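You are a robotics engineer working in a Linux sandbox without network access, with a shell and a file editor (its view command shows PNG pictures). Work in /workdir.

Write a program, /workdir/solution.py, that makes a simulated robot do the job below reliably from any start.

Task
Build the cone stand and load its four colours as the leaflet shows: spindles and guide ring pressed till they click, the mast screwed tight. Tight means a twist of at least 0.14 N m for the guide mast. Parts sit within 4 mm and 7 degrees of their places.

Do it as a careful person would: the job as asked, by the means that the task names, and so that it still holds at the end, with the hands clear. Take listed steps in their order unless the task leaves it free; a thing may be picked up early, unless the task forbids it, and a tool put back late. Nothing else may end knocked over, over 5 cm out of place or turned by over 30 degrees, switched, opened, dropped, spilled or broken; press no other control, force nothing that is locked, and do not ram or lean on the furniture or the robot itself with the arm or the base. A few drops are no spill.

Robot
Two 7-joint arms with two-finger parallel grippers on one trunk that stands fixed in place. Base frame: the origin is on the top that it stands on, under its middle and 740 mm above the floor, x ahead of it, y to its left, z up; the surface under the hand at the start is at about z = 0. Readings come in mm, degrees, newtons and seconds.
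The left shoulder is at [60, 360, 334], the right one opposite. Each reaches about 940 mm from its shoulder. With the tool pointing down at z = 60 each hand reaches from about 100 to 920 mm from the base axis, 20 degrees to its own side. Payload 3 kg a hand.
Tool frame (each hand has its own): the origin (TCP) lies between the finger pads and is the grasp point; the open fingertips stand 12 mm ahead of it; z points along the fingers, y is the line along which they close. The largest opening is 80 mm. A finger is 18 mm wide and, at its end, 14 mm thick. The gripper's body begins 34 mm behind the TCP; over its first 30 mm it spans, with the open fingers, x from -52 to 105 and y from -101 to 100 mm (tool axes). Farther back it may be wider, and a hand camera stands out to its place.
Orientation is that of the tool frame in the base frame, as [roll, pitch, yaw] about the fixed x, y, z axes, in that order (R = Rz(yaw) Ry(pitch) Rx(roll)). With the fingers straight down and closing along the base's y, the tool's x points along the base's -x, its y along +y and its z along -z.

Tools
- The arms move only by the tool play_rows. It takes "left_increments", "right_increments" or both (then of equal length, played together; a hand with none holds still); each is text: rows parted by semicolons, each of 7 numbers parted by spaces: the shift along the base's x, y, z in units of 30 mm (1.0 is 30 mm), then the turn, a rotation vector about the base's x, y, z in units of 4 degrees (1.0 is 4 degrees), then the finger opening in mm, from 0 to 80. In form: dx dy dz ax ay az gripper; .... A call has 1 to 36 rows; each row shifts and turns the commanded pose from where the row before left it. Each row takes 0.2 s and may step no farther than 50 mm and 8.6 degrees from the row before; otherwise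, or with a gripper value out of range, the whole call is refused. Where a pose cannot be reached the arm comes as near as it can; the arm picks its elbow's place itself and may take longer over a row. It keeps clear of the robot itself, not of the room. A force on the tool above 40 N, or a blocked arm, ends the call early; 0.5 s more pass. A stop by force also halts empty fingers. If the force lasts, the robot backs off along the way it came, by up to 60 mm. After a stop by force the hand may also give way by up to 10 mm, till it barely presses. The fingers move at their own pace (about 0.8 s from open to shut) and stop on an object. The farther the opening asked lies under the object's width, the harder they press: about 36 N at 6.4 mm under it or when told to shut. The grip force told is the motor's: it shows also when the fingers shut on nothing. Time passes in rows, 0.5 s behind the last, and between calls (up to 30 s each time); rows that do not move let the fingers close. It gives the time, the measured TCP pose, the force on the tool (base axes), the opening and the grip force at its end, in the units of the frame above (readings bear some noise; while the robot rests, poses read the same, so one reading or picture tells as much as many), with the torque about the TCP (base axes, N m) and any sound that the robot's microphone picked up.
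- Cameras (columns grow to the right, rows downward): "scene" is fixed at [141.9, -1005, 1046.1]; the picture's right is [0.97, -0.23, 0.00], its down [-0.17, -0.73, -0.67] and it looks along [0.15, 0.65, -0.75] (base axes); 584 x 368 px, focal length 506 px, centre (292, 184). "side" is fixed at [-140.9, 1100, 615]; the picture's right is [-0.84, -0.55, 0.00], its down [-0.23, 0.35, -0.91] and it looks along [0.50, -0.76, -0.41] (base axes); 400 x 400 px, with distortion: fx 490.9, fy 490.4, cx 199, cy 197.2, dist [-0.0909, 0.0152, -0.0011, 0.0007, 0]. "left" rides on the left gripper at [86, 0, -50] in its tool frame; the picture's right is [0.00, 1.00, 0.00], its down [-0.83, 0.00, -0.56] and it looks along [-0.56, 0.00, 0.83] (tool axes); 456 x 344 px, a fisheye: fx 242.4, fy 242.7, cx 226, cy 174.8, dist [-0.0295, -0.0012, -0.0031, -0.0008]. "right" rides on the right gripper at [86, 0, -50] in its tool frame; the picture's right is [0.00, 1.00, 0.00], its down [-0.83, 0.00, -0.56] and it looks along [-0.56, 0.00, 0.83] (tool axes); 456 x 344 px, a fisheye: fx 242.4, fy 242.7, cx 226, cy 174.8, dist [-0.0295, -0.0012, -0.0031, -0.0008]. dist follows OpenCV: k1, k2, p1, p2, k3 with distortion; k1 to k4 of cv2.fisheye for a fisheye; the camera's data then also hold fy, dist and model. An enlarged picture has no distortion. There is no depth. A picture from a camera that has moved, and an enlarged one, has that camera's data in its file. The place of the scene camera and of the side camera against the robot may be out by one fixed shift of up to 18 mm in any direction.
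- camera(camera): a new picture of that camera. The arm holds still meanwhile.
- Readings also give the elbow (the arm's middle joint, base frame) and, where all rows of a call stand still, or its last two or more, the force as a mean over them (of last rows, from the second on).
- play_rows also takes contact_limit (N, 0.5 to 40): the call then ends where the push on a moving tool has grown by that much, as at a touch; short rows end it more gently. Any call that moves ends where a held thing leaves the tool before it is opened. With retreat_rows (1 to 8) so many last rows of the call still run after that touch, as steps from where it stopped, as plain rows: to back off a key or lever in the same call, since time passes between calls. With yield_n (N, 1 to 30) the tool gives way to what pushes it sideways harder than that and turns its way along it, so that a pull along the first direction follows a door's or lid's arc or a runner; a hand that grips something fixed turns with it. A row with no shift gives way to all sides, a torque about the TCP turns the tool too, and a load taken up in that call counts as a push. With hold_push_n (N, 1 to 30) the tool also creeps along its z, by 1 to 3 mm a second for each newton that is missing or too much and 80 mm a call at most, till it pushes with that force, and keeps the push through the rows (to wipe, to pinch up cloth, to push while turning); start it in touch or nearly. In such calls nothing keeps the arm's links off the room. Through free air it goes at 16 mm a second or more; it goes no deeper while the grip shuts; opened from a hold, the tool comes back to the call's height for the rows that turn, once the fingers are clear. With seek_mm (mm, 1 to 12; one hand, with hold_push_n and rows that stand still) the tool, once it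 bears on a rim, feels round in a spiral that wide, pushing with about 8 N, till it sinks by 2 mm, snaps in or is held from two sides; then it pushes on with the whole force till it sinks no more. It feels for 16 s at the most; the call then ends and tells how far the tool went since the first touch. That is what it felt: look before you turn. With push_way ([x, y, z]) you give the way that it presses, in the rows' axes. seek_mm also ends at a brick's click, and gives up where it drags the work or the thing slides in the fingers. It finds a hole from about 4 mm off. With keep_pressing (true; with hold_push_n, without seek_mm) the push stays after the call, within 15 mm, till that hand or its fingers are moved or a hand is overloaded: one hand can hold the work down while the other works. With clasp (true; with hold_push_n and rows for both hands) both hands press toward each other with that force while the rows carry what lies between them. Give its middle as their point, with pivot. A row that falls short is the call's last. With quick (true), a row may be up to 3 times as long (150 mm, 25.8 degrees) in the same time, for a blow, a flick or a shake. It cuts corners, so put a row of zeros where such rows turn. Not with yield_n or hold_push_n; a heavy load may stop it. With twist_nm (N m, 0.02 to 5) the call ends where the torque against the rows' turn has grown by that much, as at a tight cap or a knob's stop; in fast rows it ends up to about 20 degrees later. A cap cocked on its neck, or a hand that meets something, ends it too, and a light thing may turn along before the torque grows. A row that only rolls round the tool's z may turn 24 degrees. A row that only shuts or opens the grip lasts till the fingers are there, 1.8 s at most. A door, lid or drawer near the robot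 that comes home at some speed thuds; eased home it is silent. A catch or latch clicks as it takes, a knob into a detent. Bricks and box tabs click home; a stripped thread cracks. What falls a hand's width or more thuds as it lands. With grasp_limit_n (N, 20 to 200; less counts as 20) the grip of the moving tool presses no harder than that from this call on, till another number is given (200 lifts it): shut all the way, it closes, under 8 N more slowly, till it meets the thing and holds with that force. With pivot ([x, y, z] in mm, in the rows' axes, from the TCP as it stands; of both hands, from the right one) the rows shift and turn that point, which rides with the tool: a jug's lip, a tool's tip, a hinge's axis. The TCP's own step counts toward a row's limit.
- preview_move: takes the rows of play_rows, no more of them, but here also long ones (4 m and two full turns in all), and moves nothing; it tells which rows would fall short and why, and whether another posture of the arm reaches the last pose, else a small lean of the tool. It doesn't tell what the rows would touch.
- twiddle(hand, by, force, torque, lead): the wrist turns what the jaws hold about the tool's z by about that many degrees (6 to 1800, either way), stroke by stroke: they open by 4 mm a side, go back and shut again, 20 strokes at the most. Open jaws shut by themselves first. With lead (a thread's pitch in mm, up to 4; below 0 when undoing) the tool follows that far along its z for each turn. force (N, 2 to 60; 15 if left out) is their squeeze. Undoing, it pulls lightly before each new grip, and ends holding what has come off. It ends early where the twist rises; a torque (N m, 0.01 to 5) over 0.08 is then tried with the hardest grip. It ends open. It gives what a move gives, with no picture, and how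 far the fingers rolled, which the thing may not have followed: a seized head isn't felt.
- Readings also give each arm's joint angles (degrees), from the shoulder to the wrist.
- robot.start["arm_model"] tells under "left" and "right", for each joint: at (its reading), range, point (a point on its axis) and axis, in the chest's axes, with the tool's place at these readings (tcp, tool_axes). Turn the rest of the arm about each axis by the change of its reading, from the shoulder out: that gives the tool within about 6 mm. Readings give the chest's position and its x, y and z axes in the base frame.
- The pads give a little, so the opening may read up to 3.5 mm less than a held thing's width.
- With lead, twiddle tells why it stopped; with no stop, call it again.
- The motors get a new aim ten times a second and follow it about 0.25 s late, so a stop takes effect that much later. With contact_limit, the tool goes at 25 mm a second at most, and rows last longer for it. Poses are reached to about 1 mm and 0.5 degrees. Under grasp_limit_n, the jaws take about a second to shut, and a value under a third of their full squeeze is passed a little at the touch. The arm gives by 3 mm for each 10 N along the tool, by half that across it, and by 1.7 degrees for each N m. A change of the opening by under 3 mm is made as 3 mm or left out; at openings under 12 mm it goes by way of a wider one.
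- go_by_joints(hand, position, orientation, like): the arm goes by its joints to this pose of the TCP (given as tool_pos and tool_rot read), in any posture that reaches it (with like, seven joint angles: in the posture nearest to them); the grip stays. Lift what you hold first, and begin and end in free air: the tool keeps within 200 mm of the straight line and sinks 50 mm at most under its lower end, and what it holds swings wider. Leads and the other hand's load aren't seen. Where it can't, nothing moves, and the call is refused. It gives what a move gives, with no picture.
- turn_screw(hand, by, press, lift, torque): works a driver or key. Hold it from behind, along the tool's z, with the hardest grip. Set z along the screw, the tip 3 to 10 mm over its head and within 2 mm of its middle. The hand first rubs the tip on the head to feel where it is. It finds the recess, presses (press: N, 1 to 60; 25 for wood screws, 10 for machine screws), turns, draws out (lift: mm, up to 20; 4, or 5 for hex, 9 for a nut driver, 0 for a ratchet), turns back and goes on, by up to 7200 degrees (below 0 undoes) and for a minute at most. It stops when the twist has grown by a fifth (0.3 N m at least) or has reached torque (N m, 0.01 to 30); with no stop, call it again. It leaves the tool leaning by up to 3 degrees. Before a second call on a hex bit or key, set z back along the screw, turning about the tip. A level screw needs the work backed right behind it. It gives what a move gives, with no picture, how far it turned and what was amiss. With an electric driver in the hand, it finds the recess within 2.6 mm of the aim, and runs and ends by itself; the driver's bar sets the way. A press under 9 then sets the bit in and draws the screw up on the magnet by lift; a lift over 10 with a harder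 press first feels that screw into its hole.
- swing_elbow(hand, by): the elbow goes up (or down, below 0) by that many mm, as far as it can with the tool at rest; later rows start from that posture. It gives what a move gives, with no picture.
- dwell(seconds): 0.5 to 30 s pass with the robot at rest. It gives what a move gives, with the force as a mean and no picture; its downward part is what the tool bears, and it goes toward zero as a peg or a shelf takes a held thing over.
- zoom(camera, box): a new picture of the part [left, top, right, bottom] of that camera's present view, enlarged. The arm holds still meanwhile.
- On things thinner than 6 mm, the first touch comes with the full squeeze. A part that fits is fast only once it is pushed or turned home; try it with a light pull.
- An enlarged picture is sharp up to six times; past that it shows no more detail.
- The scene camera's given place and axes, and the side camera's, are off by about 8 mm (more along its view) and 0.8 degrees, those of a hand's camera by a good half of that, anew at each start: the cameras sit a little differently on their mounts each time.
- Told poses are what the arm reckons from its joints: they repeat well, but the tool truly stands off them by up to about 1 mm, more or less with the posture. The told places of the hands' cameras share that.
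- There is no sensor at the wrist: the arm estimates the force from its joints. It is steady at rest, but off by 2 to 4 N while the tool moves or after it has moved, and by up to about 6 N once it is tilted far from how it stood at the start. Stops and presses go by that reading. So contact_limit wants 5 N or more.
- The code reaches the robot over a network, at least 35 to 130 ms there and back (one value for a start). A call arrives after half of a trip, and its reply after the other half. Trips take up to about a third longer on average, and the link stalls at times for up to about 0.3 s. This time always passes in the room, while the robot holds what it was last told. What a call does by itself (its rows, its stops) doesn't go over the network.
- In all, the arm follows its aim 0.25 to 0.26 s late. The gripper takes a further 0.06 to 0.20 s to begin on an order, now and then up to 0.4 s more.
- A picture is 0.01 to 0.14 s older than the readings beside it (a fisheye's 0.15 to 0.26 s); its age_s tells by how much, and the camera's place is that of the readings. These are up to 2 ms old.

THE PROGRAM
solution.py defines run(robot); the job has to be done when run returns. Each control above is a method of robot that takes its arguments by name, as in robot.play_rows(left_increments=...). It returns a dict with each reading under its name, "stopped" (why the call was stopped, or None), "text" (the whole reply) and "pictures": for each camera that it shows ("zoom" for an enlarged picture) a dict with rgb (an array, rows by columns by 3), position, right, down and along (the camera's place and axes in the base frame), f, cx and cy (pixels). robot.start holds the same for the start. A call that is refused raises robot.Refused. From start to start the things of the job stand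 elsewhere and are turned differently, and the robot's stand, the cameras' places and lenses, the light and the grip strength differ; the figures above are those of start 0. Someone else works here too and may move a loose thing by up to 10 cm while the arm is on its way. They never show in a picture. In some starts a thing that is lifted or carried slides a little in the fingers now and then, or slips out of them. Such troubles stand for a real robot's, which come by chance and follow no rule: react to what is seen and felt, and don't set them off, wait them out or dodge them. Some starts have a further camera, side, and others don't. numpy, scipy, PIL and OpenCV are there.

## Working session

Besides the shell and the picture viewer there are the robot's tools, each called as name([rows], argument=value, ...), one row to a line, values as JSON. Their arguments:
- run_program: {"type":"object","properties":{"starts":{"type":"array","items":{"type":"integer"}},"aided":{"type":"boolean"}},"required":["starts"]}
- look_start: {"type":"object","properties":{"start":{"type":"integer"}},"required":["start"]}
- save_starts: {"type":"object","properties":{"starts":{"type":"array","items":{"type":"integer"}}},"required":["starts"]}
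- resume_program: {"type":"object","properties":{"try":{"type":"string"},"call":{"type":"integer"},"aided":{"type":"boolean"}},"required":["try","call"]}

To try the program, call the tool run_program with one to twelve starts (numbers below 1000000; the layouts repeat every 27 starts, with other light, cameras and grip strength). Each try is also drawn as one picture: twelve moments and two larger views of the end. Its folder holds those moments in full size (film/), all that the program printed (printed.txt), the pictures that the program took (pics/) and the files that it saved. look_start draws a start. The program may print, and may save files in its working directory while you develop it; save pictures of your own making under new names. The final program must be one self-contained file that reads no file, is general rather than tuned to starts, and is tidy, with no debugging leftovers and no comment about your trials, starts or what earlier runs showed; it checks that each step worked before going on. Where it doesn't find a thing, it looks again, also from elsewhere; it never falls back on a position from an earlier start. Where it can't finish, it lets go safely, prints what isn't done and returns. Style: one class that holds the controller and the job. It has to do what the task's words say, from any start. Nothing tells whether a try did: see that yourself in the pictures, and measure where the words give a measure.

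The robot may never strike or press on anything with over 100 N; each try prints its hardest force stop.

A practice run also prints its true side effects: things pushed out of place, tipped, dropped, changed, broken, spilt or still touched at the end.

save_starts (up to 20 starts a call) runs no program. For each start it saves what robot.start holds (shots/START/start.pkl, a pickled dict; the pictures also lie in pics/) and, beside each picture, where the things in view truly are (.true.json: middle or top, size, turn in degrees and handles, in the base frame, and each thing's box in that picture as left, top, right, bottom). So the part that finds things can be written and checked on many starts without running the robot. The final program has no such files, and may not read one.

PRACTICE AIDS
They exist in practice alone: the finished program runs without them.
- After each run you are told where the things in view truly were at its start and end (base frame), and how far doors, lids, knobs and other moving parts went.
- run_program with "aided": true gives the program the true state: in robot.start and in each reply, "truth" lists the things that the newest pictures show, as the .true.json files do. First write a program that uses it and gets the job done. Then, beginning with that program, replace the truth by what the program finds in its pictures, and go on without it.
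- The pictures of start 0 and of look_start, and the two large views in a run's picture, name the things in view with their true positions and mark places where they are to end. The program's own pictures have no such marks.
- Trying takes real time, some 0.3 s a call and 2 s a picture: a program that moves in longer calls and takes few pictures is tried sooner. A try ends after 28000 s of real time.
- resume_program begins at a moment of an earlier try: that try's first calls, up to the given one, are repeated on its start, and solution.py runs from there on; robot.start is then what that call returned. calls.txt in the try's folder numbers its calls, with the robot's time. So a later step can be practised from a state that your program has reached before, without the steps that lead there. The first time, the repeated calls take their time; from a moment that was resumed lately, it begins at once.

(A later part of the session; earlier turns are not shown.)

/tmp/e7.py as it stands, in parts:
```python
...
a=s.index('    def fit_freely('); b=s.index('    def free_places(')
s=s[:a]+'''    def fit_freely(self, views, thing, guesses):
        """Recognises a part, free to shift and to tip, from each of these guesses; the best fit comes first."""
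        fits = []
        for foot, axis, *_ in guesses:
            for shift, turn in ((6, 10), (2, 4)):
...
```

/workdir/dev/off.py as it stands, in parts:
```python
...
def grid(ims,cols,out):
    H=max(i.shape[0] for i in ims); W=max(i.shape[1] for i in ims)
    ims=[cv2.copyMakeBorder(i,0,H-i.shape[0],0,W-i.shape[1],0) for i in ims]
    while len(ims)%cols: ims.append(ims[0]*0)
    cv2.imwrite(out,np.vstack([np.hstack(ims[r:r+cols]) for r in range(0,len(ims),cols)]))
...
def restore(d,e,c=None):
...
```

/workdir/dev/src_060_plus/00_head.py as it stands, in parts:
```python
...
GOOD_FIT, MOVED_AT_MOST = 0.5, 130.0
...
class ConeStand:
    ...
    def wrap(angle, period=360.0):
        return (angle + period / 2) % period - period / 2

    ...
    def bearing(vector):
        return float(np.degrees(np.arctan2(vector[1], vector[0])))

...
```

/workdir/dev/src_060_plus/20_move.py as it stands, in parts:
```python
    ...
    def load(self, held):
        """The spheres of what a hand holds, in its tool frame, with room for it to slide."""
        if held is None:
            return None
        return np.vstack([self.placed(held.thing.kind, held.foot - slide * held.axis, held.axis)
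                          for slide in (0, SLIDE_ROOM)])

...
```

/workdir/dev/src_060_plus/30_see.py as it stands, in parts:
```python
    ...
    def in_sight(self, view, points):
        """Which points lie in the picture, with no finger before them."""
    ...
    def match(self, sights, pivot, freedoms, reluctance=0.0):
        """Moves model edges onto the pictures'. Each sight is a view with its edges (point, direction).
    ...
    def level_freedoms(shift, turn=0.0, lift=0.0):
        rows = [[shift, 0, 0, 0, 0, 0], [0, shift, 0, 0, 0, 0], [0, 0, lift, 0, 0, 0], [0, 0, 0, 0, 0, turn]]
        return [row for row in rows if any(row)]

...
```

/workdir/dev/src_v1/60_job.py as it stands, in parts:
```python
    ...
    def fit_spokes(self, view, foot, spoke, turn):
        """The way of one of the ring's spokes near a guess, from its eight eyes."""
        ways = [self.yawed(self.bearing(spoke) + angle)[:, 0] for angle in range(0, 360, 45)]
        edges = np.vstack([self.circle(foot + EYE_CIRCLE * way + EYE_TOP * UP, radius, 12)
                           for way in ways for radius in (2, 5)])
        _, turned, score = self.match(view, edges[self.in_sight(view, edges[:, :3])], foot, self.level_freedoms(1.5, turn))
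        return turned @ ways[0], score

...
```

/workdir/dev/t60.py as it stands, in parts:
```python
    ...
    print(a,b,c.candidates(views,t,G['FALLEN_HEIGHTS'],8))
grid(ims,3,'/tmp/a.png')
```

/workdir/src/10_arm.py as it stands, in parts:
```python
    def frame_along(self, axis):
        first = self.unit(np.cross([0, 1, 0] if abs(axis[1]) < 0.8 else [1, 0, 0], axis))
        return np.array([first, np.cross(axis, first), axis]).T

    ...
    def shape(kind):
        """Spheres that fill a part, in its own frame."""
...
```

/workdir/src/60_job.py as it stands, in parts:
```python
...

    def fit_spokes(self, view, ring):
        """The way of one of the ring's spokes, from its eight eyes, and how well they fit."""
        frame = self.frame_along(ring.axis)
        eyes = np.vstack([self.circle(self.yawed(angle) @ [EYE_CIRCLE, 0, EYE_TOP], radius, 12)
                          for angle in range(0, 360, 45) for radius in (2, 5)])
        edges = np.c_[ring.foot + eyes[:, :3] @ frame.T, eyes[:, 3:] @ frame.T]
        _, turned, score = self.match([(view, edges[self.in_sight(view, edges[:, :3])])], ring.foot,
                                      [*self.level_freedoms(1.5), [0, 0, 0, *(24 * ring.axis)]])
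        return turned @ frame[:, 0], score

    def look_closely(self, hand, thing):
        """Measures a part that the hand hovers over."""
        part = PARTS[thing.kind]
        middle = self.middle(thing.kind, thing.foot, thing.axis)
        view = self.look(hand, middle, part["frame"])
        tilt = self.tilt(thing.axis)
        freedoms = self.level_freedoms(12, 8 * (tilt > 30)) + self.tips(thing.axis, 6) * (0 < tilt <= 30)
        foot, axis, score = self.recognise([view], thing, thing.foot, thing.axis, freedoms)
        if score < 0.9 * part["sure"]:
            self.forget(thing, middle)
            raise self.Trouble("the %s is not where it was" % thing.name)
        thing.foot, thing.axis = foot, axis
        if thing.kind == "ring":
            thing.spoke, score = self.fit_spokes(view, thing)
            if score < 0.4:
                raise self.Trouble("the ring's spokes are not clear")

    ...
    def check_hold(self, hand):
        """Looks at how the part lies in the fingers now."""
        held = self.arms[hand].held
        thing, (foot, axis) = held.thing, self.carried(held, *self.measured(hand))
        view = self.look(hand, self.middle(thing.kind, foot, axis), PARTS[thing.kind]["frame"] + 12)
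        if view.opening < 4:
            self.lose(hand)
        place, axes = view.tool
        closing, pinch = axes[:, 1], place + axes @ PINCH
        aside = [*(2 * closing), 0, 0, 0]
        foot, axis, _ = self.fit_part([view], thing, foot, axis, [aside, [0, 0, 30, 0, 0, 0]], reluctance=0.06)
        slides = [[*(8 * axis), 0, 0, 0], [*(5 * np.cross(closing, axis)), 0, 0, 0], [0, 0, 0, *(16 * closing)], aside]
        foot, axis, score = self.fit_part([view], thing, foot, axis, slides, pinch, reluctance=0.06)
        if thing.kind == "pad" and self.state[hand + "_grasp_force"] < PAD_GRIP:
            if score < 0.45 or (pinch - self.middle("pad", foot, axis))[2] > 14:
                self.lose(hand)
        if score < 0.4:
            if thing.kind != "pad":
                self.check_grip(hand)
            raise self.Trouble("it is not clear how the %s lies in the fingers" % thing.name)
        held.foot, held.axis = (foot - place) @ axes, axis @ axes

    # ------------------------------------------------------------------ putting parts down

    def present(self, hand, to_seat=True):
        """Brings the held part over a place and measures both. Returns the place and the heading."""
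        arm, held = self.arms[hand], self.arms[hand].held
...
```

run_program(starts=[191,192,193,194,195,196,197,198,199,200,201,202])

```text
start 191: the program ran to its end; ended at 1222 s after 642 calls; force stops 0; side effects: none; picture: runs/064_start191/film.png
truly, at the start (base frame, mm): cone stand base middle [361.0, -3.0, 8.0], turned -77.0 degrees; felt pad middle [211.0, 314.0, 5.0], turned -69.0 degrees; red embroidery cone middle [363.0, -190.0, 50.0], turned -84.0 degrees; felt pad middle [309.0, 319.0, 5.0], turned -121.0 degrees; yellow embroidery cone middle [263.0, -277.0, 50.0], turned -111.0 degrees; felt pad middle [439.0, 302.0, 5.0], turned -80.0 degrees; green embroidery cone middle [467.0, -232.0, 50.0], turned -77.0 degrees; felt pad middle [401.0, 415.0, 5.0], turned -54.0 degrees; blue embroidery cone middle [232.0, -176.0, 50.0], turned -65.0 degrees; cone spindle middle [239.0, 192.0, 52.0], turned -87.0 degrees; cone spindle middle [289.0, 195.0, 52.0], turned -87.0 degrees; cone spindle middle [339.0, 197.0, 52.0], turned -87.0 degrees; cone spindle middle [389.0, 200.0, 52.0], turned -87.0 degrees; guide mast middle [439.0, 202.0, 95.0], turned -87.0 degrees; guide ring middle [446.0, -416.0, 13.0], turned -115.0 degrees; cone stand leaflet middle [631.0, -27.0, 133.0], turned -85.0 degrees
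truly, at the end (base frame, mm): cone stand base middle [361.0, -3.0, 8.0], turned -77.0 degrees; felt pad middle [399.0, 57.0, 20.0], turned -18.0 degrees; red embroidery cone middle [397.0, 57.0, 74.0], turned -101.0 degrees; felt pad middle [420.0, -41.0, 20.0], turned -112.0 degrees; yellow embroidery cone middle [422.0, -40.0, 74.0], turned -105.0 degrees; felt pad middle [301.0, 35.0, 20.0], turned -172.0 degrees; green embroidery cone middle [302.0, 34.0, 74.0], turned -8.0 degrees; felt pad middle [324.0, -64.0, 20.0], turned -147.0 degrees; blue embroidery cone middle [323.0, -63.0, 74.0], turned 174.0 degrees; cone spindle middle [323.0, -63.0, 47.0], turned -122.0 degrees; cone spindle middle [301.0, 35.0, 47.0], turned -31.0 degrees; cone spindle middle [420.0, -41.0, 47.0], turned 148.0 degrees; cone spindle middle [398.0, 57.0, 47.0], turned -122.0 degrees; guide mast middle [361.0, -3.0, 90.0], turned -104.0 degrees; guide ring middle [361.0, -3.0, 178.0], turned -31.0 degrees; yarn cake middle [740.0, -165.0, 550.0], turned -89.0 degrees
Trying again: the felt pad slipped out of the left hand
Trying again: the felt pad slipped out of the left hand
Trying again: the yellow cone slipped out of the left hand
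Trying again: the green cone slipped out of the right hand
Trying again: the blue cone slipped out of the left hand
The cone stand is built and loaded.

start 192: the program ran to its end; ended at 1059 s after 516 calls; force stops 0; side effects: none; picture: runs/064_start192/film.png
truly, at the start (base frame, mm): cone stand base middle [359.0, -6.0, 8.0], turned -86.0 degrees; felt pad middle [248.0, 296.0, 5.0], turned -82.0 degrees; red embroidery cone middle [405.0, -171.0, 50.0], turned -69.0 degrees; felt pad middle [319.0, 415.0, 5.0], turned -93.0 degrees; yellow embroidery cone middle [205.0, -291.0, 50.0], turned -57.0 degrees; felt pad middle [515.0, 256.0, 5.0], turned -54.0 degrees; green embroidery cone middle [396.0, -278.0, 50.0], turned -98.0 degrees; felt pad middle [423.0, 424.0, 5.0], turned -71.0 degrees; blue embroidery cone middle [279.0, -185.0, 50.0], turned -52.0 degrees; cone spindle middle [229.0, 183.0, 52.0], turned -82.0 degrees; cone spindle middle [279.0, 190.0, 52.0], turned -82.0 degrees; cone spindle middle [328.0, 197.0, 52.0], turned -82.0 degrees; cone spindle middle [378.0, 204.0, 52.0], turned -82.0 degrees; guide mast middle [427.0, 211.0, 95.0], turned -82.0 degrees; guide ring middle [369.0, -410.0, 13.0], turned -91.0 degrees; cone stand leaflet middle [638.0, -43.0, 133.0], turned -98.0 degrees
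truly, at the end (base frame, mm): cone stand base middle [359.0, -6.0, 8.0], turned -86.0 degrees; felt pad middle [405.0, 48.0, 20.0], turned -63.0 degrees; red embroidery cone middle [406.0, 46.0, 74.0], turned -6.0 degrees; felt pad middle [412.0, -53.0, 20.0], turned 167.0 degrees; yellow embroidery cone middle [412.0, -54.0, 74.0], turned -23.0 degrees; felt pad middle [305.0, 41.0, 20.0], turned -96.0 degrees; green embroidery cone middle [305.0, 40.0, 74.0], turned 147.0 degrees; felt pad middle [312.0, -58.0, 20.0], turned -173.0 degrees; blue embroidery cone middle [314.0, -60.0, 74.0], turned -66.0 degrees; cone spindle middle [312.0, -59.0, 47.0], turned -117.0 degrees; cone spindle middle [306.0, 41.0, 47.0], turned 49.0 degrees; cone spindle middle [412.0, -52.0, 47.0], turned -102.0 degrees; cone spindle middle [405.0, 47.0, 47.0], turned -131.0 degrees; guide mast middle [359.0, -6.0, 90.0], turned 176.0 degrees; guide ring middle [359.0, -6.0, 178.0], turned -86.0 degrees; ribbon reel middle [744.0, 380.0, 11.0], turned -80.0 degrees
The cone stand is built and loaded.

start 193: the program ran to its end; ended at 1208 s after 580 calls; force stops 0; side effects: none; picture: runs/064_start193/film.png
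truly, at the start (base frame, mm): cone stand base middle [368.0, 7.0, 8.0], turned -110.0 degrees; felt pad middle [300.0, 289.0, 5.0], turned -95.0 degrees; red embroidery cone middle [405.0, -175.0, 50.0], turned -87.0 degrees; felt pad middle [298.0, 380.0, 5.0], turned -78.0 degrees; yellow embroidery cone middle [319.0, -259.0, 50.0], turned -93.0 degrees; felt pad middle [441.0, 299.0, 5.0], turned -68.0 degrees; green embroidery cone middle [440.0, -268.0, 50.0], turned -54.0 degrees; felt pad middle [380.0, 415.0, 5.0], turned -83.0 degrees; blue embroidery cone middle [304.0, -167.0, 50.0], turned -85.0 degrees; cone spindle middle [217.0, 210.0, 52.0], turned -99.0 degrees; cone spindle middle [267.0, 202.0, 52.0], turned -99.0 degrees; cone spindle middle [316.0, 195.0, 52.0], turned -99.0 degrees; cone spindle middle [366.0, 187.0, 52.0], turned -99.0 degrees; guide mast middle [415.0, 180.0, 95.0], turned -99.0 degrees; guide ring middle [278.0, -417.0, 13.0], turned -113.0 degrees; cone stand leaflet middle [647.0, 53.0, 133.0], turned -87.0 degrees
truly, at the end (base frame, mm): cone stand base middle [368.0, 7.0, 8.0], turned -110.0 degrees; felt pad middle [304.0, -24.0, 20.0], turned 67.0 degrees; red embroidery cone middle [432.0, 36.0, 74.0], turned -46.0 degrees; felt pad middle [399.0, -57.0, 20.0], turned 145.0 degrees; yellow embroidery cone middle [397.0, -56.0, 74.0], turned -143.0 degrees; felt pad middle [338.0, 71.0, 20.0], turned -149.0 degrees; green embroidery cone middle [337.0, 70.0, 74.0], turned -50.0 degrees; felt pad middle [432.0, 37.0, 20.0], turned -118.0 degrees; blue embroidery cone middle [304.0, -24.0, 74.0], turned -43.0 degrees; cone spindle middle [304.0, -24.0, 47.0], turned -168.0 degrees; cone spindle middle [338.0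, 71.0, 47.0], turned 25.0 degrees; cone spindle middle [398.0, -57.0, 47.0], turned -95.0 degrees; cone spindle middle [432.0, 37.0, 47.0], turned -65.0 degrees; guide mast middle [368.0, 7.0, 90.0], turned -93.0 degrees; guide ring middle [368.0, 7.0, 178.0], turned -62.0 degrees; yarn cake middle [740.0, 379.0, 550.0], turned -93.0 degrees
Trying again: the green cone slipped out of the left hand
Trying again: the guide ring slipped out of the right hand
The cone stand is built and loaded.

start 194: the program ran to its end; ended at 1013 s after 502 calls; force stops 0; side effects: none; picture: runs/064_start194/film.png
truly, at the start (base frame, mm): cone stand base middle [310.0, 38.0, 8.0], turned -93.0 degrees; felt pad middle [230.0, 305.0, 5.0], turned -83.0 degrees; red embroidery cone middle [399.0, -155.0, 50.0], turned -66.0 degrees; felt pad middle [283.0, 408.0, 5.0], turned -78.0 degrees; yellow embroidery cone middle [201.0, -241.0, 50.0], turned -101.0 degrees; felt pad middle [498.0, 301.0, 5.0], turned -66.0 degrees; green embroidery cone middle [356.0, -250.0, 50.0], turned -117.0 degrees; felt pad middle [500.0, 398.0, 5.0], turned -81.0 degrees; blue embroidery cone middle [215.0, -112.0, 50.0], turned -76.0 degrees; cone spindle middle [294.0, 214.0, 52.0], turned -91.0 degrees; cone spindle middle [344.0, 214.0, 52.0], turned -91.0 degrees; cone spindle middle [394.0, 213.0, 52.0], turned -91.0 degrees; cone spindle middle [444.0, 212.0, 52.0], turned -91.0 degrees; guide mast middle [493.0, 211.0, 95.0], turned -91.0 degrees; guide ring middle [327.0, -436.0, 13.0], turned -56.0 degrees; cone stand leaflet middle [574.0, -56.0, 133.0], turned -94.0 degrees
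truly, at the end (base frame, mm): cone stand base middle [310.0, 37.0, 8.0], turned -93.0 degrees; felt pad middle [362.0, 85.0, 20.0], turned -77.0 degrees; red embroidery cone middle [363.0, 84.0, 74.0], turned -9.0 degrees; felt pad middle [357.0, -15.0, 20.0], turned 174.0 degrees; yellow embroidery cone middle [356.0, -16.0, 74.0], turned -88.0 degrees; felt pad middle [263.0, 89.0, 20.0], turned -113.0 degrees; green embroidery cone middle [263.0, 89.0, 74.0], turned 45.0 degrees; felt pad middle [258.0, -10.0, 20.0], turned -172.0 degrees; blue embroidery cone middle [258.0, -11.0, 74.0], turned -94.0 degrees; cone spindle middle [258.0, -10.0, 47.0], turned -93.0 degrees; cone spindle middle [262.0, 89.0, 47.0], turned 42.0 degrees; cone spindle middle [358.0, -15.0, 47.0], turned -92.0 degrees; cone spindle middle [362.0, 85.0, 47.0], turned -18.0 degrees; guide mast middle [310.0, 37.0, 90.0], turned -60.0 degrees; guide ring middle [310.0, 37.0, 178.0], turned -91.0 degrees; spindle block middle [394.0, 212.0, 10.0], turned -91.0 degrees
The cone stand is built and loaded.

start 195: the program ran to its end; ended at 1096 s after 549 calls; force stops 0; side effects: none; picture: runs/064_start195/film.png
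truly, at the start (base frame, mm): cone stand base middle [362.0, 31.0, 8.0], turned -96.0 degrees; felt pad middle [254.0, 301.0, 5.0], turned -102.0 degrees; red embroidery cone middle [435.0, -173.0, 50.0], turned -64.0 degrees; felt pad middle [290.0, 399.0, 5.0], turned -108.0 degrees; yellow embroidery cone middle [176.0, -244.0, 50.0], turned -106.0 degrees; felt pad middle [453.0, 305.0, 5.0], turned -122.0 degrees; green embroidery cone middle [291.0, -245.0, 50.0], turned -79.0 degrees; felt pad middle [489.0, 397.0, 5.0], turned -73.0 degrees; blue embroidery cone middle [156.0, -61.0, 50.0], turned -93.0 degrees; cone spindle middle [221.0, 203.0, 52.0], turned -94.0 degrees; cone spindle middle [271.0, 200.0, 52.0], turned -94.0 degrees; cone spindle middle [321.0, 197.0, 52.0], turned -94.0 degrees; cone spindle middle [371.0, 194.0, 52.0], turned -94.0 degrees; guide mast middle [421.0, 191.0, 95.0], turned -94.0 degrees; guide ring middle [227.0, -408.0, 13.0], turned -88.0 degrees; cone stand leaflet middle [590.0, -51.0, 133.0], turned -90.0 degrees
truly, at the end (base frame, mm): cone stand base middle [362.0, 31.0, 8.0], turned -96.0 degrees; felt pad middle [318.0, 86.0, 20.0], turned 131.0 degrees; red embroidery cone middle [417.0, 73.0, 74.0], turned -23.0 degrees; felt pad middle [417.0, 74.0, 20.0], turned -130.0 degrees; yellow embroidery cone middle [406.0, -25.0, 74.0], turned -97.0 degrees; felt pad middle [406.0, -24.0, 20.0], turned -144.0 degrees; green embroidery cone middle [318.0, 85.0, 74.0], turned 59.0 degrees; felt pad middle [307.0, -14.0, 20.0], turned -170.0 degrees; blue embroidery cone middle [307.0, -13.0, 74.0], turned -114.0 degrees; cone spindle middle [307.0, -14.0, 47.0], turned -141.0 degrees; cone spindle middle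 [318.0, 86.0, 47.0], turned 39.0 degrees; cone spindle middle [407.0, -24.0, 47.0], turned -96.0 degrees; cone spindle middle [417.0, 75.0, 47.0], turned -142.0 degrees; guide mast middle [362.0, 31.0, 90.0], turned -92.0 degrees; guide ring middle [362.0, 31.0, 178.0], turned -6.0 degrees; hooped cloth middle [685.0, -492.0, 5.0], turned -89.0 degrees
Trying again: the green cone slipped out of the left hand
The cone stand is built and loaded.

start 196: the program ran to its end; ended at 990 s after 534 calls; force stops 0; side effects: none; picture: runs/064_start196/film.png
truly, at the start (base frame, mm): cone stand base middle [292.0, -2.0, 8.0], turned -108.0 degrees; felt pad middle [304.0, 312.0, 5.0], turned -100.0 degrees; red embroidery cone middle [445.0, -190.0, 50.0], turned -68.0 degrees; felt pad middle [216.0, 313.0, 5.0], turned -80.0 degrees; yellow embroidery cone middle [198.0, -245.0, 50.0], turned -95.0 degrees; felt pad middle [468.0, 309.0, 5.0], turned -88.0 degrees; green embroidery cone middle [409.0, -275.0, 50.0], turned -92.0 degrees; felt pad middle [498.0, 407.0, 5.0], turned -107.0 degrees; blue embroidery cone middle [296.0, -198.0, 50.0], turned -88.0 degrees; cone spindle middle [238.0, 176.0, 52.0], turned -79.0 degrees; cone spindle middle [288.0, 186.0, 52.0], turned -79.0 degrees; cone spindle middle [337.0, 195.0, 52.0], turned -79.0 degrees; cone spindle middle [386.0, 204.0, 52.0], turned -79.0 degrees; guide mast middle [435.0, 214.0, 95.0], turned -79.0 degrees; guide ring middle [224.0, -435.0, 13.0], turned -123.0 degrees; ribbon reel middle [701.0, 500.0, 11.0], turned -101.0 degrees
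truly, at the end (base frame, mm): cone stand base middle [292.0, -2.0, 8.0], turned -108.0 degrees; felt pad middle [260.0, 62.0, 20.0], turned -13.0 degrees; red embroidery cone middle [354.0, 29.0, 74.0], turned -26.0 degrees; felt pad middle [355.0, 30.0, 20.0], turned -54.0 degrees; yellow embroidery cone middle [324.0, -64.0, 74.0], turned -95.0 degrees; felt pad middle [324.0, -65.0, 20.0], turned -138.0 degrees; green embroidery cone middle [259.0, 61.0, 74.0], turned -50.0 degrees; felt pad middle [228.0, -34.0, 20.0], turned 147.0 degrees; blue embroidery cone middle [230.0, -34.0, 74.0], turned 51.0 degrees; cone spindle middle [229.0, -34.0, 47.0], turned 13.0 degrees; cone spindle middle [260.0, 61.0, 47.0], turned 27.0 degrees; cone spindle middle [324.0, -65.0, 47.0], turned -93.0 degrees; cone spindle middle [355.0, 30.0, 47.0], turned -63.0 degrees; guide mast middle [292.0, -2.0, 90.0], turned -94.0 degrees; guide ring middle [292.0, -2.0, 178.0], turned -25.0 degrees; yarn cake middle [740.0, -370.0, 550.0], turned -95.0 degrees
Trying again: the blue cone slipped out of the left hand
The cone stand is built and loaded.

start 197: the program ran to its end; ended at 927 s after 488 calls; force stops 0; side effects: none; picture: runs/064_start197/film.png
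truly, at the start (base frame, mm): cone stand base middle [364.0, 2.0, 8.0], turned -79.0 degrees; felt pad middle [169.0, 228.0, 5.0], turned -120.0 degrees; red embroidery cone middle [405.0, -155.0, 50.0], turned -90.0 degrees; felt pad middle [268.0, 298.0, 5.0], turned -123.0 degrees; yellow embroidery cone middle [152.0, -163.0, 50.0], turned -129.0 degrees; felt pad middle [396.0, 303.0, 5.0], turned -87.0 degrees; green embroidery cone middle [398.0, -255.0, 50.0], turned -62.0 degrees; felt pad middle [284.0, 433.0, 5.0], turned -81.0 degrees; blue embroidery cone middle [184.0, -63.0, 50.0], turned -92.0 degrees; cone spindle middle [284.0, 193.0, 52.0], turned -90.0 degrees; cone spindle middle [334.0, 193.0, 52.0], turned -90.0 degrees; cone spindle middle [384.0, 193.0, 52.0], turned -90.0 degrees; cone spindle middle [434.0, 192.0, 52.0], turned -90.0 degrees; guide mast middle [484.0, 192.0, 95.0], turned -90.0 degrees; guide ring middle [245.0, -302.0, 13.0], turned -92.0 degrees; cone stand leaflet middle [653.0, 75.0, 133.0], turned -86.0 degrees
truly, at the end (base frame, mm): cone stand base middle [364.0, 1.0, 8.0], turned -79.0 degrees; felt pad middle [305.0, 41.0, 20.0], turned 116.0 degrees; red embroidery cone middle [403.0, 59.0, 74.0], turned -110.0 degrees; felt pad middle [422.0, -39.0, 20.0], turned -172.0 degrees; yellow embroidery cone middle [421.0, -40.0, 74.0], turned -133.0 degrees; felt pad middle [324.0, -58.0, 20.0], turned -152.0 degrees; green embroidery cone middle [305.0, 40.0, 74.0], turned 4.0 degrees; felt pad middle [404.0, 59.0, 20.0], turned -86.0 degrees; blue embroidery cone middle [324.0, -58.0, 74.0], turned -96.0 degrees; cone spindle middle [324.0, -57.0, 47.0], turned -65.0 degrees; cone spindle middle [305.0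, 41.0, 47.0], turned -34.0 degrees; cone spindle middle [422.0, -39.0, 47.0], turned 146.0 degrees; cone spindle middle [404.0, 60.0, 47.0], turned -125.0 degrees; guide mast middle [364.0, 1.0, 90.0], turned -178.0 degrees; guide ring middle [364.0, 1.0, 178.0], turned -34.0 degrees; spindle block middle [384.0, 192.0, 10.0], turned -91.0 degrees
The cone stand is built and loaded.

start 198: the program ran to its end; ended at 1089 s after 550 calls; force stops 0; side effects: none; picture: runs/064_start198/film.png
truly, at the start (base frame, mm): cone stand base middle [358.0, -19.0, 8.0], turned -93.0 degrees; felt pad middle [292.0, 304.0, 5.0], turned -74.0 degrees; red embroidery cone middle [421.0, -186.0, 50.0], turned -88.0 degrees; felt pad middle [303.0, 418.0, 5.0], turned -55.0 degrees; yellow embroidery cone middle [181.0, -213.0, 50.0], turned -123.0 degrees; felt pad middle [436.0, 311.0, 5.0], turned -109.0 degrees; green embroidery cone middle [471.0, -285.0, 50.0], turned -77.0 degrees; felt pad middle [421.0, 427.0, 5.0], turned -113.0 degrees; blue embroidery cone middle [276.0, -176.0, 50.0], turned -90.0 degrees; cone spindle middle [285.0, 214.0, 52.0], turned -103.0 degrees; cone spindle middle [334.0, 203.0, 52.0], turned -103.0 degrees; cone spindle middle [383.0, 192.0, 52.0], turned -103.0 degrees; cone spindle middle [431.0, 181.0, 52.0], turned -103.0 degrees; guide mast middle [480.0, 170.0, 95.0], turned -103.0 degrees; guide ring middle [203.0, -391.0, 13.0], turned -92.0 degrees; cone stand leaflet middle [654.0, -13.0, 133.0], turned -87.0 degrees
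truly, at the end (base frame, mm): cone stand base middle [358.0, -19.0, 8.0], turned -93.0 degrees; felt pad middle [306.0, -66.0, 20.0], turned 162.0 degrees; red embroidery cone middle [412.0, 28.0, 74.0], turned -31.0 degrees; felt pad middle [411.0, 29.0, 20.0], turned -75.0 degrees; yellow embroidery cone middle [406.0, -71.0, 74.0], turned -112.0 degrees; felt pad middle [406.0, -72.0, 20.0], turned -172.0 degrees; green embroidery cone middle [311.0, 33.0, 74.0], turned -19.0 degrees; felt pad middle [311.0, 33.0, 20.0], turned 48.0 degrees; blue embroidery cone middle [306.0, -67.0, 74.0], turned -108.0 degrees; cone spindle middle [306.0, -66.0, 47.0], turned -168.0 degrees; cone spindle middle [311.0, 34.0, 47.0], turned 42.0 degrees; cone spindle middle [405.0, -71.0, 47.0], turned -94.0 degrees; cone spindle middle [411.0, 28.0, 47.0], turned -48.0 degrees; guide mast middle [358.0, -19.0, 90.0], turned -106.0 degrees; guide ring middle [358.0, -19.0, 178.0], turned -2.0 degrees; yarn cake middle [740.0, -165.0, 550.0], turned -89.0 degrees
Trying again: the green cone is not where it was
The cone stand is built and loaded.

start 199: the program ran to its end; ended at 958 s after 500 calls; force stops 0; side effects: none; picture: runs/064_start199/film.png
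truly, at the start (base frame, mm): cone stand base middle [317.0, 1.0, 8.0], turned -86.0 degrees; felt pad middle [273.0, 315.0, 5.0], turned -81.0 degrees; red embroidery cone middle [401.0, -182.0, 50.0], turned -88.0 degrees; felt pad middle [261.0, 423.0, 5.0], turned -85.0 degrees; yellow embroidery cone middle [245.0, -246.0, 50.0], turned -85.0 degrees; felt pad middle [431.0, 300.0, 5.0], turned -98.0 degrees; green embroidery cone middle [333.0, -262.0, 50.0], turned -82.0 degrees; felt pad middle [463.0, 387.0, 5.0], turned -71.0 degrees; blue embroidery cone middle [324.0, -177.0, 50.0], turned -83.0 degrees; cone spindle middle [289.0, 183.0, 52.0], turned -83.0 degrees; cone spindle middle [338.0, 189.0, 52.0], turned -83.0 degrees; cone spindle middle [388.0, 196.0, 52.0], turned -83.0 degrees; cone spindle middle [438.0, 202.0, 52.0], turned -83.0 degrees; guide mast middle [487.0, 208.0, 95.0], turned -83.0 degrees; guide ring middle [270.0, -433.0, 13.0], turned -84.0 degrees; cone stand leaflet middle [618.0, -112.0, 133.0], turned -75.0 degrees
truly, at the end (base frame, mm): cone stand base middle [317.0, 1.0, 8.0], turned -86.0 degrees; felt pad middle [363.0, 54.0, 20.0], turned -63.0 degrees; red embroidery cone middle [365.0, 52.0, 74.0], turned -70.0 degrees; felt pad middle [370.0, -47.0, 20.0], turned 168.0 degrees; yellow embroidery cone middle [369.0, -46.0, 74.0], turned -158.0 degrees; felt pad middle [270.0, -52.0, 20.0], turned -139.0 degrees; green embroidery cone middle [264.0, 46.0, 74.0], turned -6.0 degrees; felt pad middle [264.0, 47.0, 20.0], turned 98.0 degrees; blue embroidery cone middle [270.0, -53.0, 74.0], turned -108.0 degrees; cone spindle middle [270.0, -53.0, 47.0], turned 34.0 degrees; cone spindle middle [264.0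, 47.0, 47.0], turned 49.0 degrees; cone spindle middle [370.0, -46.0, 47.0], turned -86.0 degrees; cone spindle middle [363.0, 54.0, 47.0], turned -132.0 degrees; guide mast middle [317.0, 1.0, 90.0], turned -70.0 degrees; guide ring middle [317.0, 1.0, 178.0], turned 5.0 degrees; yarn cake middle [740.0, -370.0, 550.0], turned -95.0 degrees
The cone stand is built and loaded.

start 200: the program ran to its end; ended at 1049 s after 529 calls; force stops 0; side effects: none; picture: runs/064_start200/film.png
truly, at the start (base frame, mm): cone stand base middle [332.0, 11.0, 8.0], turned -101.0 degrees; felt pad middle [159.0, 251.0, 5.0], turned -111.0 degrees; red embroidery cone middle [493.0, -114.0, 50.0], turned -103.0 degrees; felt pad middle [248.0, 389.0, 5.0], turned -89.0 degrees; yellow embroidery cone middle [261.0, -249.0, 50.0], turned -115.0 degrees; felt pad middle [428.0, 294.0, 5.0], turned -98.0 degrees; green embroidery cone middle [458.0, -262.0, 50.0], turned -75.0 degrees; felt pad middle [526.0, 348.0, 5.0], turned -99.0 degrees; blue embroidery cone middle [335.0, -154.0, 50.0], turned -84.0 degrees; cone spindle middle [273.0, 173.0, 52.0], turned -80.0 degrees; cone spindle middle [323.0, 182.0, 52.0], turned -80.0 degrees; cone spindle middle [372.0, 191.0, 52.0], turned -80.0 degrees; cone spindle middle [421.0, 200.0, 52.0], turned -80.0 degrees; guide mast middle [470.0, 209.0, 95.0], turned -80.0 degrees; guide ring middle [393.0, -434.0, 13.0], turned -58.0 degrees; cone stand leaflet middle [663.0, 52.0, 133.0], turned -93.0 degrees
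truly, at the end (base frame, mm): cone stand base middle [332.0, 10.0, 8.0], turned -101.0 degrees; felt pad middle [274.0, -29.0, 20.0], turned -168.0 degrees; red embroidery cone middle [392.0, 49.0, 74.0], turned -69.0 degrees; felt pad middle [390.0, 50.0, 20.0], turned -87.0 degrees; yellow embroidery cone middle [371.0, -49.0, 74.0], turned -143.0 degrees; felt pad middle [292.0, 68.0, 20.0], turned 177.0 degrees; green embroidery cone middle [293.0, 68.0, 74.0], turned 139.0 degrees; felt pad middle [372.0, -49.0, 20.0], turned 174.0 degrees; blue embroidery cone middle [272.0, -30.0, 74.0], turned -125.0 degrees; cone spindle middle [273.0, -30.0, 47.0], turned 20.0 degrees; cone spindle middle [292.0, 69.0, 47.0], turned -56.0 degrees; cone spindle middle [372.0, -49.0, 47.0], turned -100.0 degrees; cone spindle middle [391.0, 50.0, 47.0], turned -56.0 degrees; guide mast middle [332.0, 10.0, 90.0], turned -83.0 degrees; guide ring middle [332.0, 10.0, 178.0], turned -11.0 degrees; hooped cloth middle [685.0, -492.0, 5.0], turned -89.0 degrees
The cone stand is built and loaded.

start 201: the program ran to its end; ended at 1188 s after 556 calls; force stops 0; side effects: none; picture: runs/064_start201/film.png
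truly, at the start (base frame, mm): cone stand base middle [306.0, 11.0, 8.0], turned -98.0 degrees; felt pad middle [223.0, 283.0, 5.0], turned -83.0 degrees; red embroidery cone middle [436.0, -164.0, 50.0], turned -81.0 degrees; felt pad middle [304.0, 420.0, 5.0], turned -74.0 degrees; yellow embroidery cone middle [171.0, -239.0, 50.0], turned -113.0 degrees; felt pad middle [350.0, 299.0, 5.0], turned -103.0 degrees; green embroidery cone middle [401.0, -265.0, 50.0], turned -112.0 degrees; felt pad middle [456.0, 341.0, 5.0], turned -68.0 degrees; blue embroidery cone middle [282.0, -158.0, 50.0], turned -111.0 degrees; cone spindle middle [206.0, 196.0, 52.0], turned -92.0 degrees; cone spindle middle [256.0, 194.0, 52.0], turned -92.0 degrees; cone spindle middle [306.0, 192.0, 52.0], turned -92.0 degrees; cone spindle middle [356.0, 189.0, 52.0], turned -92.0 degrees; guide mast middle [406.0, 187.0, 95.0], turned -92.0 degrees; guide ring middle [276.0, -433.0, 13.0], turned -72.0 degrees; cone stand leaflet middle [629.0, -97.0, 133.0], turned -89.0 degrees
truly, at the end (base frame, mm): cone stand base middle [306.0, 11.0, 8.0], turned -98.0 degrees; felt pad middle [348.0, -45.0, 20.0], turned 135.0 degrees; red embroidery cone middle [363.0, 52.0, 74.0], turned -28.0 degrees; felt pad middle [249.0, -31.0, 20.0], turned 173.0 degrees; yellow embroidery cone middle [347.0, -46.0, 74.0], turned -108.0 degrees; felt pad middle [363.0, 53.0, 20.0], turned -113.0 degrees; green embroidery cone middle [263.0, 67.0, 74.0], turned -59.0 degrees; felt pad middle [263.0, 67.0, 20.0], turned 149.0 degrees; blue embroidery cone middle [248.0, -33.0, 74.0], turned -150.0 degrees; cone spindle middle [249.0, -32.0, 47.0], turned -144.0 degrees; cone spindle middle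 [263.0, 67.0, 47.0], turned 37.0 degrees; cone spindle middle [348.0, -46.0, 47.0], turned -158.0 degrees; cone spindle middle [362.0, 53.0, 47.0], turned -54.0 degrees; guide mast middle [306.0, 11.0, 90.0], turned -115.0 degrees; guide ring middle [306.0, 11.0, 178.0], turned -11.0 degrees; yarn cake middle [740.0, -370.0, 550.0], turned -95.0 degrees
Trying again: there is no clear way for the right hand
The cone stand is built and loaded.

start 202: the program ran to its end; ended at 1203 s after 623 calls; force stops 0; side effects: none; picture: runs/064_start202/film.png
truly, at the start (base frame, mm): cone stand base middle [374.0, 14.0, 8.0], turned -84.0 degrees; felt pad middle [173.0, 252.0, 5.0], turned -64.0 degrees; red embroidery cone middle [407.0, -165.0, 50.0], turned -124.0 degrees; felt pad middle [265.0, 316.0, 5.0], turned -88.0 degrees; yellow embroidery cone middle [248.0, -267.0, 50.0], turned -99.0 degrees; felt pad middle [429.0, 300.0, 5.0], turned -69.0 degrees; green embroidery cone middle [374.0, -263.0, 50.0], turned -58.0 degrees; felt pad middle [431.0, 404.0, 5.0], turned -116.0 degrees; blue embroidery cone middle [202.0, -109.0, 50.0], turned -63.0 degrees; cone spindle middle [264.0, 209.0, 52.0], turned -93.0 degrees; cone spindle middle [314.0, 207.0, 52.0], turned -93.0 degrees; cone spindle middle [364.0, 204.0, 52.0], turned -93.0 degrees; cone spindle middle [414.0, 201.0, 52.0], turned -93.0 degrees; guide mast middle [464.0, 198.0, 95.0], turned -93.0 degrees; guide ring middle [366.0, -418.0, 13.0], turned -60.0 degrees; cone stand leaflet middle [674.0, 14.0, 133.0], turned -87.0 degrees
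truly, at the end (base frame, mm): cone stand base middle [374.0, 14.0, 8.0], turned -84.0 degrees; felt pad middle [329.0, -40.0, 20.0], turned -121.0 degrees; red embroidery cone middle [419.0, 68.0, 74.0], turned -59.0 degrees; felt pad middle [419.0, 69.0, 20.0], turned -113.0 degrees; yellow embroidery cone middle [429.0, -32.0, 74.0], turned -94.0 degrees; felt pad middle [428.0, -31.0, 20.0], turned -93.0 degrees; green embroidery cone middle [318.0, 57.0, 74.0], turned 9.0 degrees; felt pad middle [319.0, 59.0, 20.0], turned 73.0 degrees; blue embroidery cone middle [331.0, -41.0, 74.0], turned -71.0 degrees; cone spindle middle [329.0, -41.0, 47.0], turned -85.0 degrees; cone spindle middle [319.0, 59.0, 47.0], turned 52.0 degrees; cone spindle middle [429.0, -30.0, 47.0], turned 142.0 degrees; cone spindle middle [418.0, 69.0, 47.0], turned -129.0 degrees; guide mast middle [374.0, 14.0, 90.0], turned -114.0 degrees; guide ring middle [374.0, 14.0, 178.0], turned 7.0 degrees; hooped cloth middle [685.0, -492.0, 5.0], turned -89.0 degrees
Trying again: the felt pad slipped out of the right hand
Trying again: no hand could get at the felt pad
Trying again: the left hand met something on its way down to the felt pad
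The cone stand is built and loaded.
```

```bash
cd /workdir; for s in 196 201 193; do ls runs/064_start$s/pics | grep png | tail -9 | tr '\n' ' '; echo; done; tail -42 runs/064_start196/calls.txt | tr '\n' ';'; N=$(ls runs/064_start196/pics | grep png | tail -7 | cut -d_ -f1); python3 - $N <<'E'
import sys,glob,cv2,numpy as np
sys.path.insert(0,'dev')
from off import grid
ims=[]
for n in sys.argv[1:]:
    im=cv2.imread(glob.glob('runs/064_start196/pics/%s_*.png'%n)[0]); im=cv2.resize(im,None,fx=380/im.shape[0],fy=380/im.shape[0],interpolation=cv2.INTER_AREA)[:,:440].copy(); cv2.putText(im,n,(5,15),0,0.5,(0,0,255),1); ims.append(im)
grid(ims[1:],3,'/tmp/a.png')
E
```

```text
539_right.png 540_zoom.png 546_zoom.png 554_right.png 555_zoom.png 562_zoom.png 567_right.png 568_zoom.png 575_zoom.png 
561_left.png 562_zoom.png 568_zoom.png 580_right.png 581_zoom.png 588_zoom.png 593_right.png 594_zoom.png 601_zoom.png 
583_zoom.png 591_right.png 594_right.png 606_left.png 607_zoom.png 614_zoom.png 619_left.png 620_zoom.png 628_zoom.png 
493 921.0 s dwell;494 921.1 s camera;495 921.4 s zoom;496 922.8 s play_rows;497 927.1 s play_rows;498 928.5 s play_rows;499 930.4 s play_rows;500 931.7 s dwell;501 931.7 s zoom;502 935.4 s play_rows;503 942.0 s play_rows;504 943.3 s go_by_joints;505 944.9 s play_rows;506 945.9 s play_rows;507 947.1 s dwell;508 947.2 s camera;509 947.3 s zoom;510 948.6 s play_rows;511 953.6 s play_rows;512 954.9 s play_rows;513 956.2 s dwell;514 957.9 s play_rows;515 959.2 s dwell;516 959.2 s zoom;517 960.9 s play_rows;518 962.9 s play_rows;519 968.0 s play_rows;520 969.3 s dwell;521 969.4 s camera;522 969.5 s zoom;523 970.7 s play_rows;524 972.6 s play_rows;525 976.2 s play_rows;526 977.4 s play_rows;527 979.1 s play_rows;528 980.4 s dwell;529 980.5 s zoom;530 982.4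 s play_rows;531 983.3 s play_rows;532 985.2 s go_by_joints;533 988.7 s play_rows;534 990.3 s go_by_joints;
```

View /tmp/a.png

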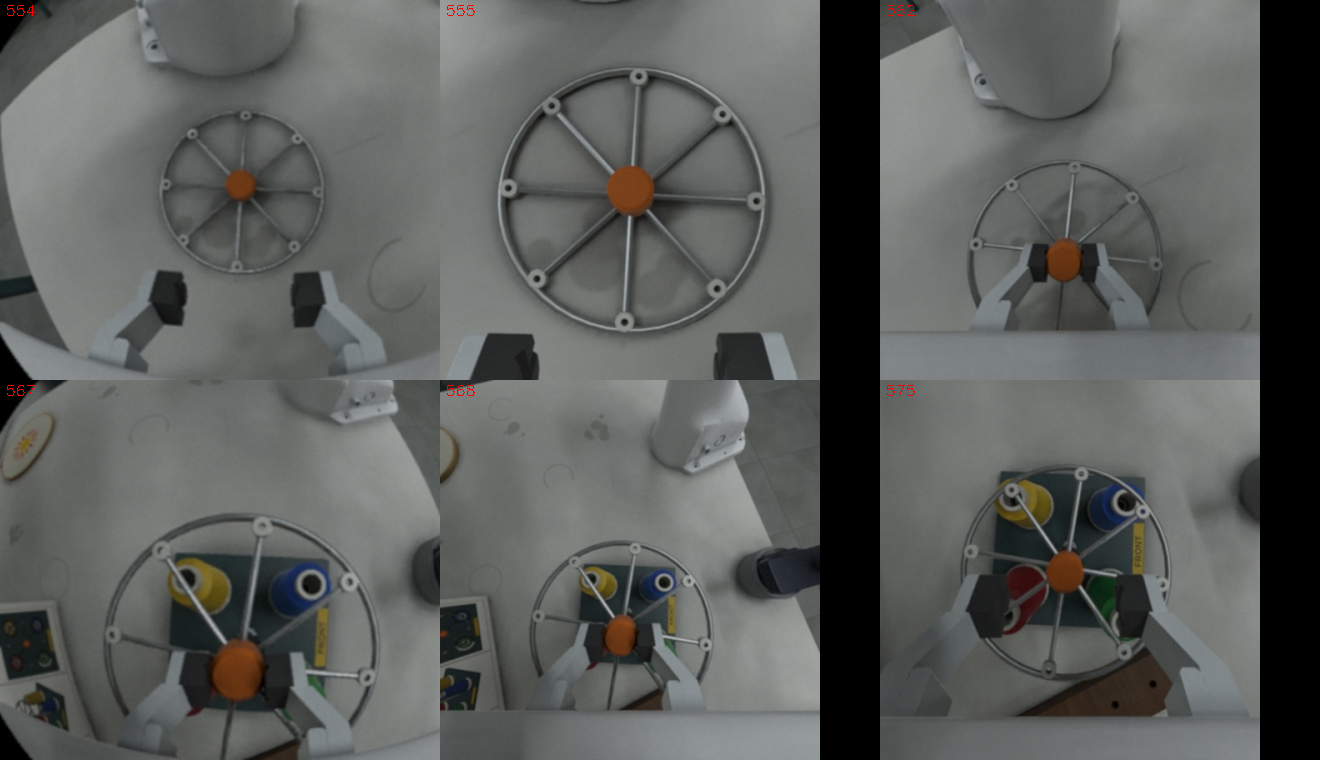

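```bash
cd /workdir; python3 - <<'E'
import sys
sys.path.insert(0,'dev'); from ed import sub
sub('60_job.py','''    def fit_spokes(self, view, ring):
        """The way of one of the ring's spokes, from its eight eyes, and how well they fit."""
        frame = self.frame_along(ring.axis)
''','''    def fit_spokes(self, view, foot, axis):
        """The way of one of the ring's spokes, from its eight eyes."""
        frame = self.frame_along(axis)
''')
sub('60_job.py','''        edges = np.c_[ring.foot + eyes[:, :3] @ frame.T, eyes[:, 3:] @ frame.T]
        _, turned, score = self.match([(view, edges[self.in_sight(view, edges[:, :3])])], ring.foot,
                                      [*self.level_freedoms(1.5), [0, 0, 0, *(24 * ring.axis)]])
        return turned @ frame[:, 0], score
''','''        edges = np.c_[foot + eyes[:, :3] @ frame.T, eyes[:, 3:] @ frame.T]
        _, turned, score = self.match([(view, edges[self.in_sight(view, edges[:, :3])])], foot,
                                      [*self.level_freedoms(1.5), [0, 0, 0, *(24 * axis)]])
        return turned @ frame[:, 0], score
''')
sub('60_job.py','''from its eight eyes."""''','''from its eight eyes, and how well they fit."""''')
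sub('60_job.py','self.fit_spokes(view, thing)','self.fit_spokes(view, foot, axis)')
sub('60_job.py','''        held.foot, held.axis = (foot - place) @ axes, axis @ axes

    # ---''','''        held.foot, held.axis = (foot - place) @ axes, axis @ axes
        if thing.kind == "ring":
            spoke, score = self.fit_spokes(view, foot, axis)
            held.spoke = spoke @ axes if score > GOOD_FIT else held.spoke

    # ---''')
E
cd dev; cat > t65.py <<'E'
from off import *
for r in sorted(glob.glob('/workdir/runs/0[2345]*/data.pkl'))[::-1]:
    try: d=pickle.load(open(r,'rb')); V=d['views']
    except Exception as e: continue
    out=[]
    for e in V:
        h=e['snap']['held']
        if e['tag']=='check_hold' and h is not None and h.thing.kind=='ring':
            try: c,v=restore(d,e)
            except Exception as x: continue
            hand=e['hand']; held=c.arms[hand].held; old=held.spoke.copy(); c.look=lambda *a,**k: v
            fs=c.fit_spokes; R=[]
            c.fit_spokes=lambda *a: (R.append(fs(*a)),R[-1])[1]
            try: c.check_hold(hand)
            except Exception as x: out.append('trouble'); continue
            T=[t for t in (e.get('truth') or []) if 'ring' in t['name']]
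            b=c.bearing(R[0][0])
            out.append('%5.1f s%.2f%s'%(c.wrap(b-c.bearing(v.tool[1]@old),45),R[0][1],' (true %.1f)'%c.wrap(b-T[0]['yaw'],45) if T else ''))
    if out: print(r[14:27],' | '.join(out),flush=True)
E
timeout 400 python3 t65.py
```

```text
046_start164/   0.6 s0.39 (true 0.6) |  -0.1 s0.45 (true -0.1)
041_start135/  -1.3 s0.49 |  -1.2 s0.54
041_start132/  -0.3 s0.35 |   1.2 s0.44
037_start132/   3.7 s0.52 (true -0.1) |   3.3 s0.58 (true 0.2)
034_start5/da  -0.2 s0.40 |  -0.6 s0.38 |  -0.4 s0.44
034_start3/da   0.1 s0.42 |   0.4 s0.47
031_start58/d  -0.0 s0.45 |  -0.0 s0.56
031_start119/   0.1 s0.40 |  -0.6 s0.50
031_start118/   0.9 s0.44 |   0.7 s0.51
031_start116/   0.3 s0.38 |   0.1 s0.37 |  -0.1 s0.46
031_start115/  -6.3 s0.68 |  -5.9 s0.49
031_start114/   0.4 s0.52 |  -0.2 s0.53
031_start113/  -0.9 s0.48 |  -0.9 s0.56
031_start112/  -4.1 s0.55 |  -3.9 s0.67
031_start103/  -0.1 s0.41 |  -0.3 s0.41
030_start111/   5.6 s0.38 |  -1.0 s0.49
030_start110/  -0.7 s0.38 |  -0.8 s0.47
030_start109/   0.1 s0.56 |  -0.1 s0.56
030_start108/   0.3 s0.42 |   0.0 s0.53
030_start107/  -0.5 s0.47 |   0.8 s0.49
030_start105/   0.5 s0.45 |   0.1 s0.60
030_start104/   0.0 s0.54 |   0.1 s0.66
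030_start103/  -0.0 s0.39 |  -0.6 s0.42
030_start102/   0.4 s0.46 |   0.1 s0.52
030_start101/  -0.5 s0.44 |   2.2 s0.58
030_start100/   0.7 s0.44 |   0.7 s0.47
029_start81/d   0.9 s0.46 |   0.6 s0.51
029_start80/d   0.5 s0.44 |   0.5 s0.44
029_start63/d  -0.0 s0.51 |  -0.0 s0.52 |   0.3 s0.38 |  -0.7 s0.44
029_start61/d   0.2 s0.52 |  -0.3 s0.62
029_start60/d  -0.0 s0.53 |   0.2 s0.72
029_start59/d   0.3 s0.48 |  -0.1 s0.54
029_start58/d   0.3 s0.45 |   0.1 s0.56
029_start57/d  -0.1 s0.48 |  -0.1 s0.52
029_start56/d   1.8 s0.42 |  -1.1 s0.47
029_start55/d  -0.3 s0.48 |  -1.9 s0.53
027_start52/d   9.0 s0.34 |   2.3 s0.43
027_start51/d  -0.9 s0.52 |  -1.5 s0.57
027_start45/d   3.3 s0.33 | -10.4 s0.43
027_start43/d   0.2 s0.47 |   1.0 s0.48
027_start41/d  -0.2 s0.40 |   0.6 s0.40
023_start23/d   0.2 s0.60 (true 0.2) |   0.2 s0.53 (true 0.6)
023_start22/d trouble |   0.5 s0.45 (true -0.3) |  -0.2 s0.52 (true -0.6)
023_start21/d   0.9 s0.41 (true 0.2) |   0.8 s0.45 (true 0.3)
023_start20/d   0.5 s0.44 (true 0.5) |  -0.3 s0.48 (true -1.0)
023_start19/d   0.2 s0.44 (true 0.3) |  -0.5 s0.48 (true -0.7)
023_start17/d  -0.3 s0.40 (true -0.5) |   1.4 s0.42 (true 1.3)
023_start15/d  -1.0 s0.33 (true -0.9) |   0.1 s0.47 (true 0.3)
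023_start14/d  -0.7 s0.42 (true 0.3) |  -0.1 s0.40 (true 0.5)
022_start3/da  -0.5 s0.34 (true -0.1) |   0.3 s0.42 (true 0.1) |   0.1 s0.48 (true 0.4)
021_start8/da  -1.0 s0.48 (true -1.0)
021_start5/da   8.6 s0.41 (true 8.1)
021_start1/da   0.6 s0.44 (true 0.1)
```

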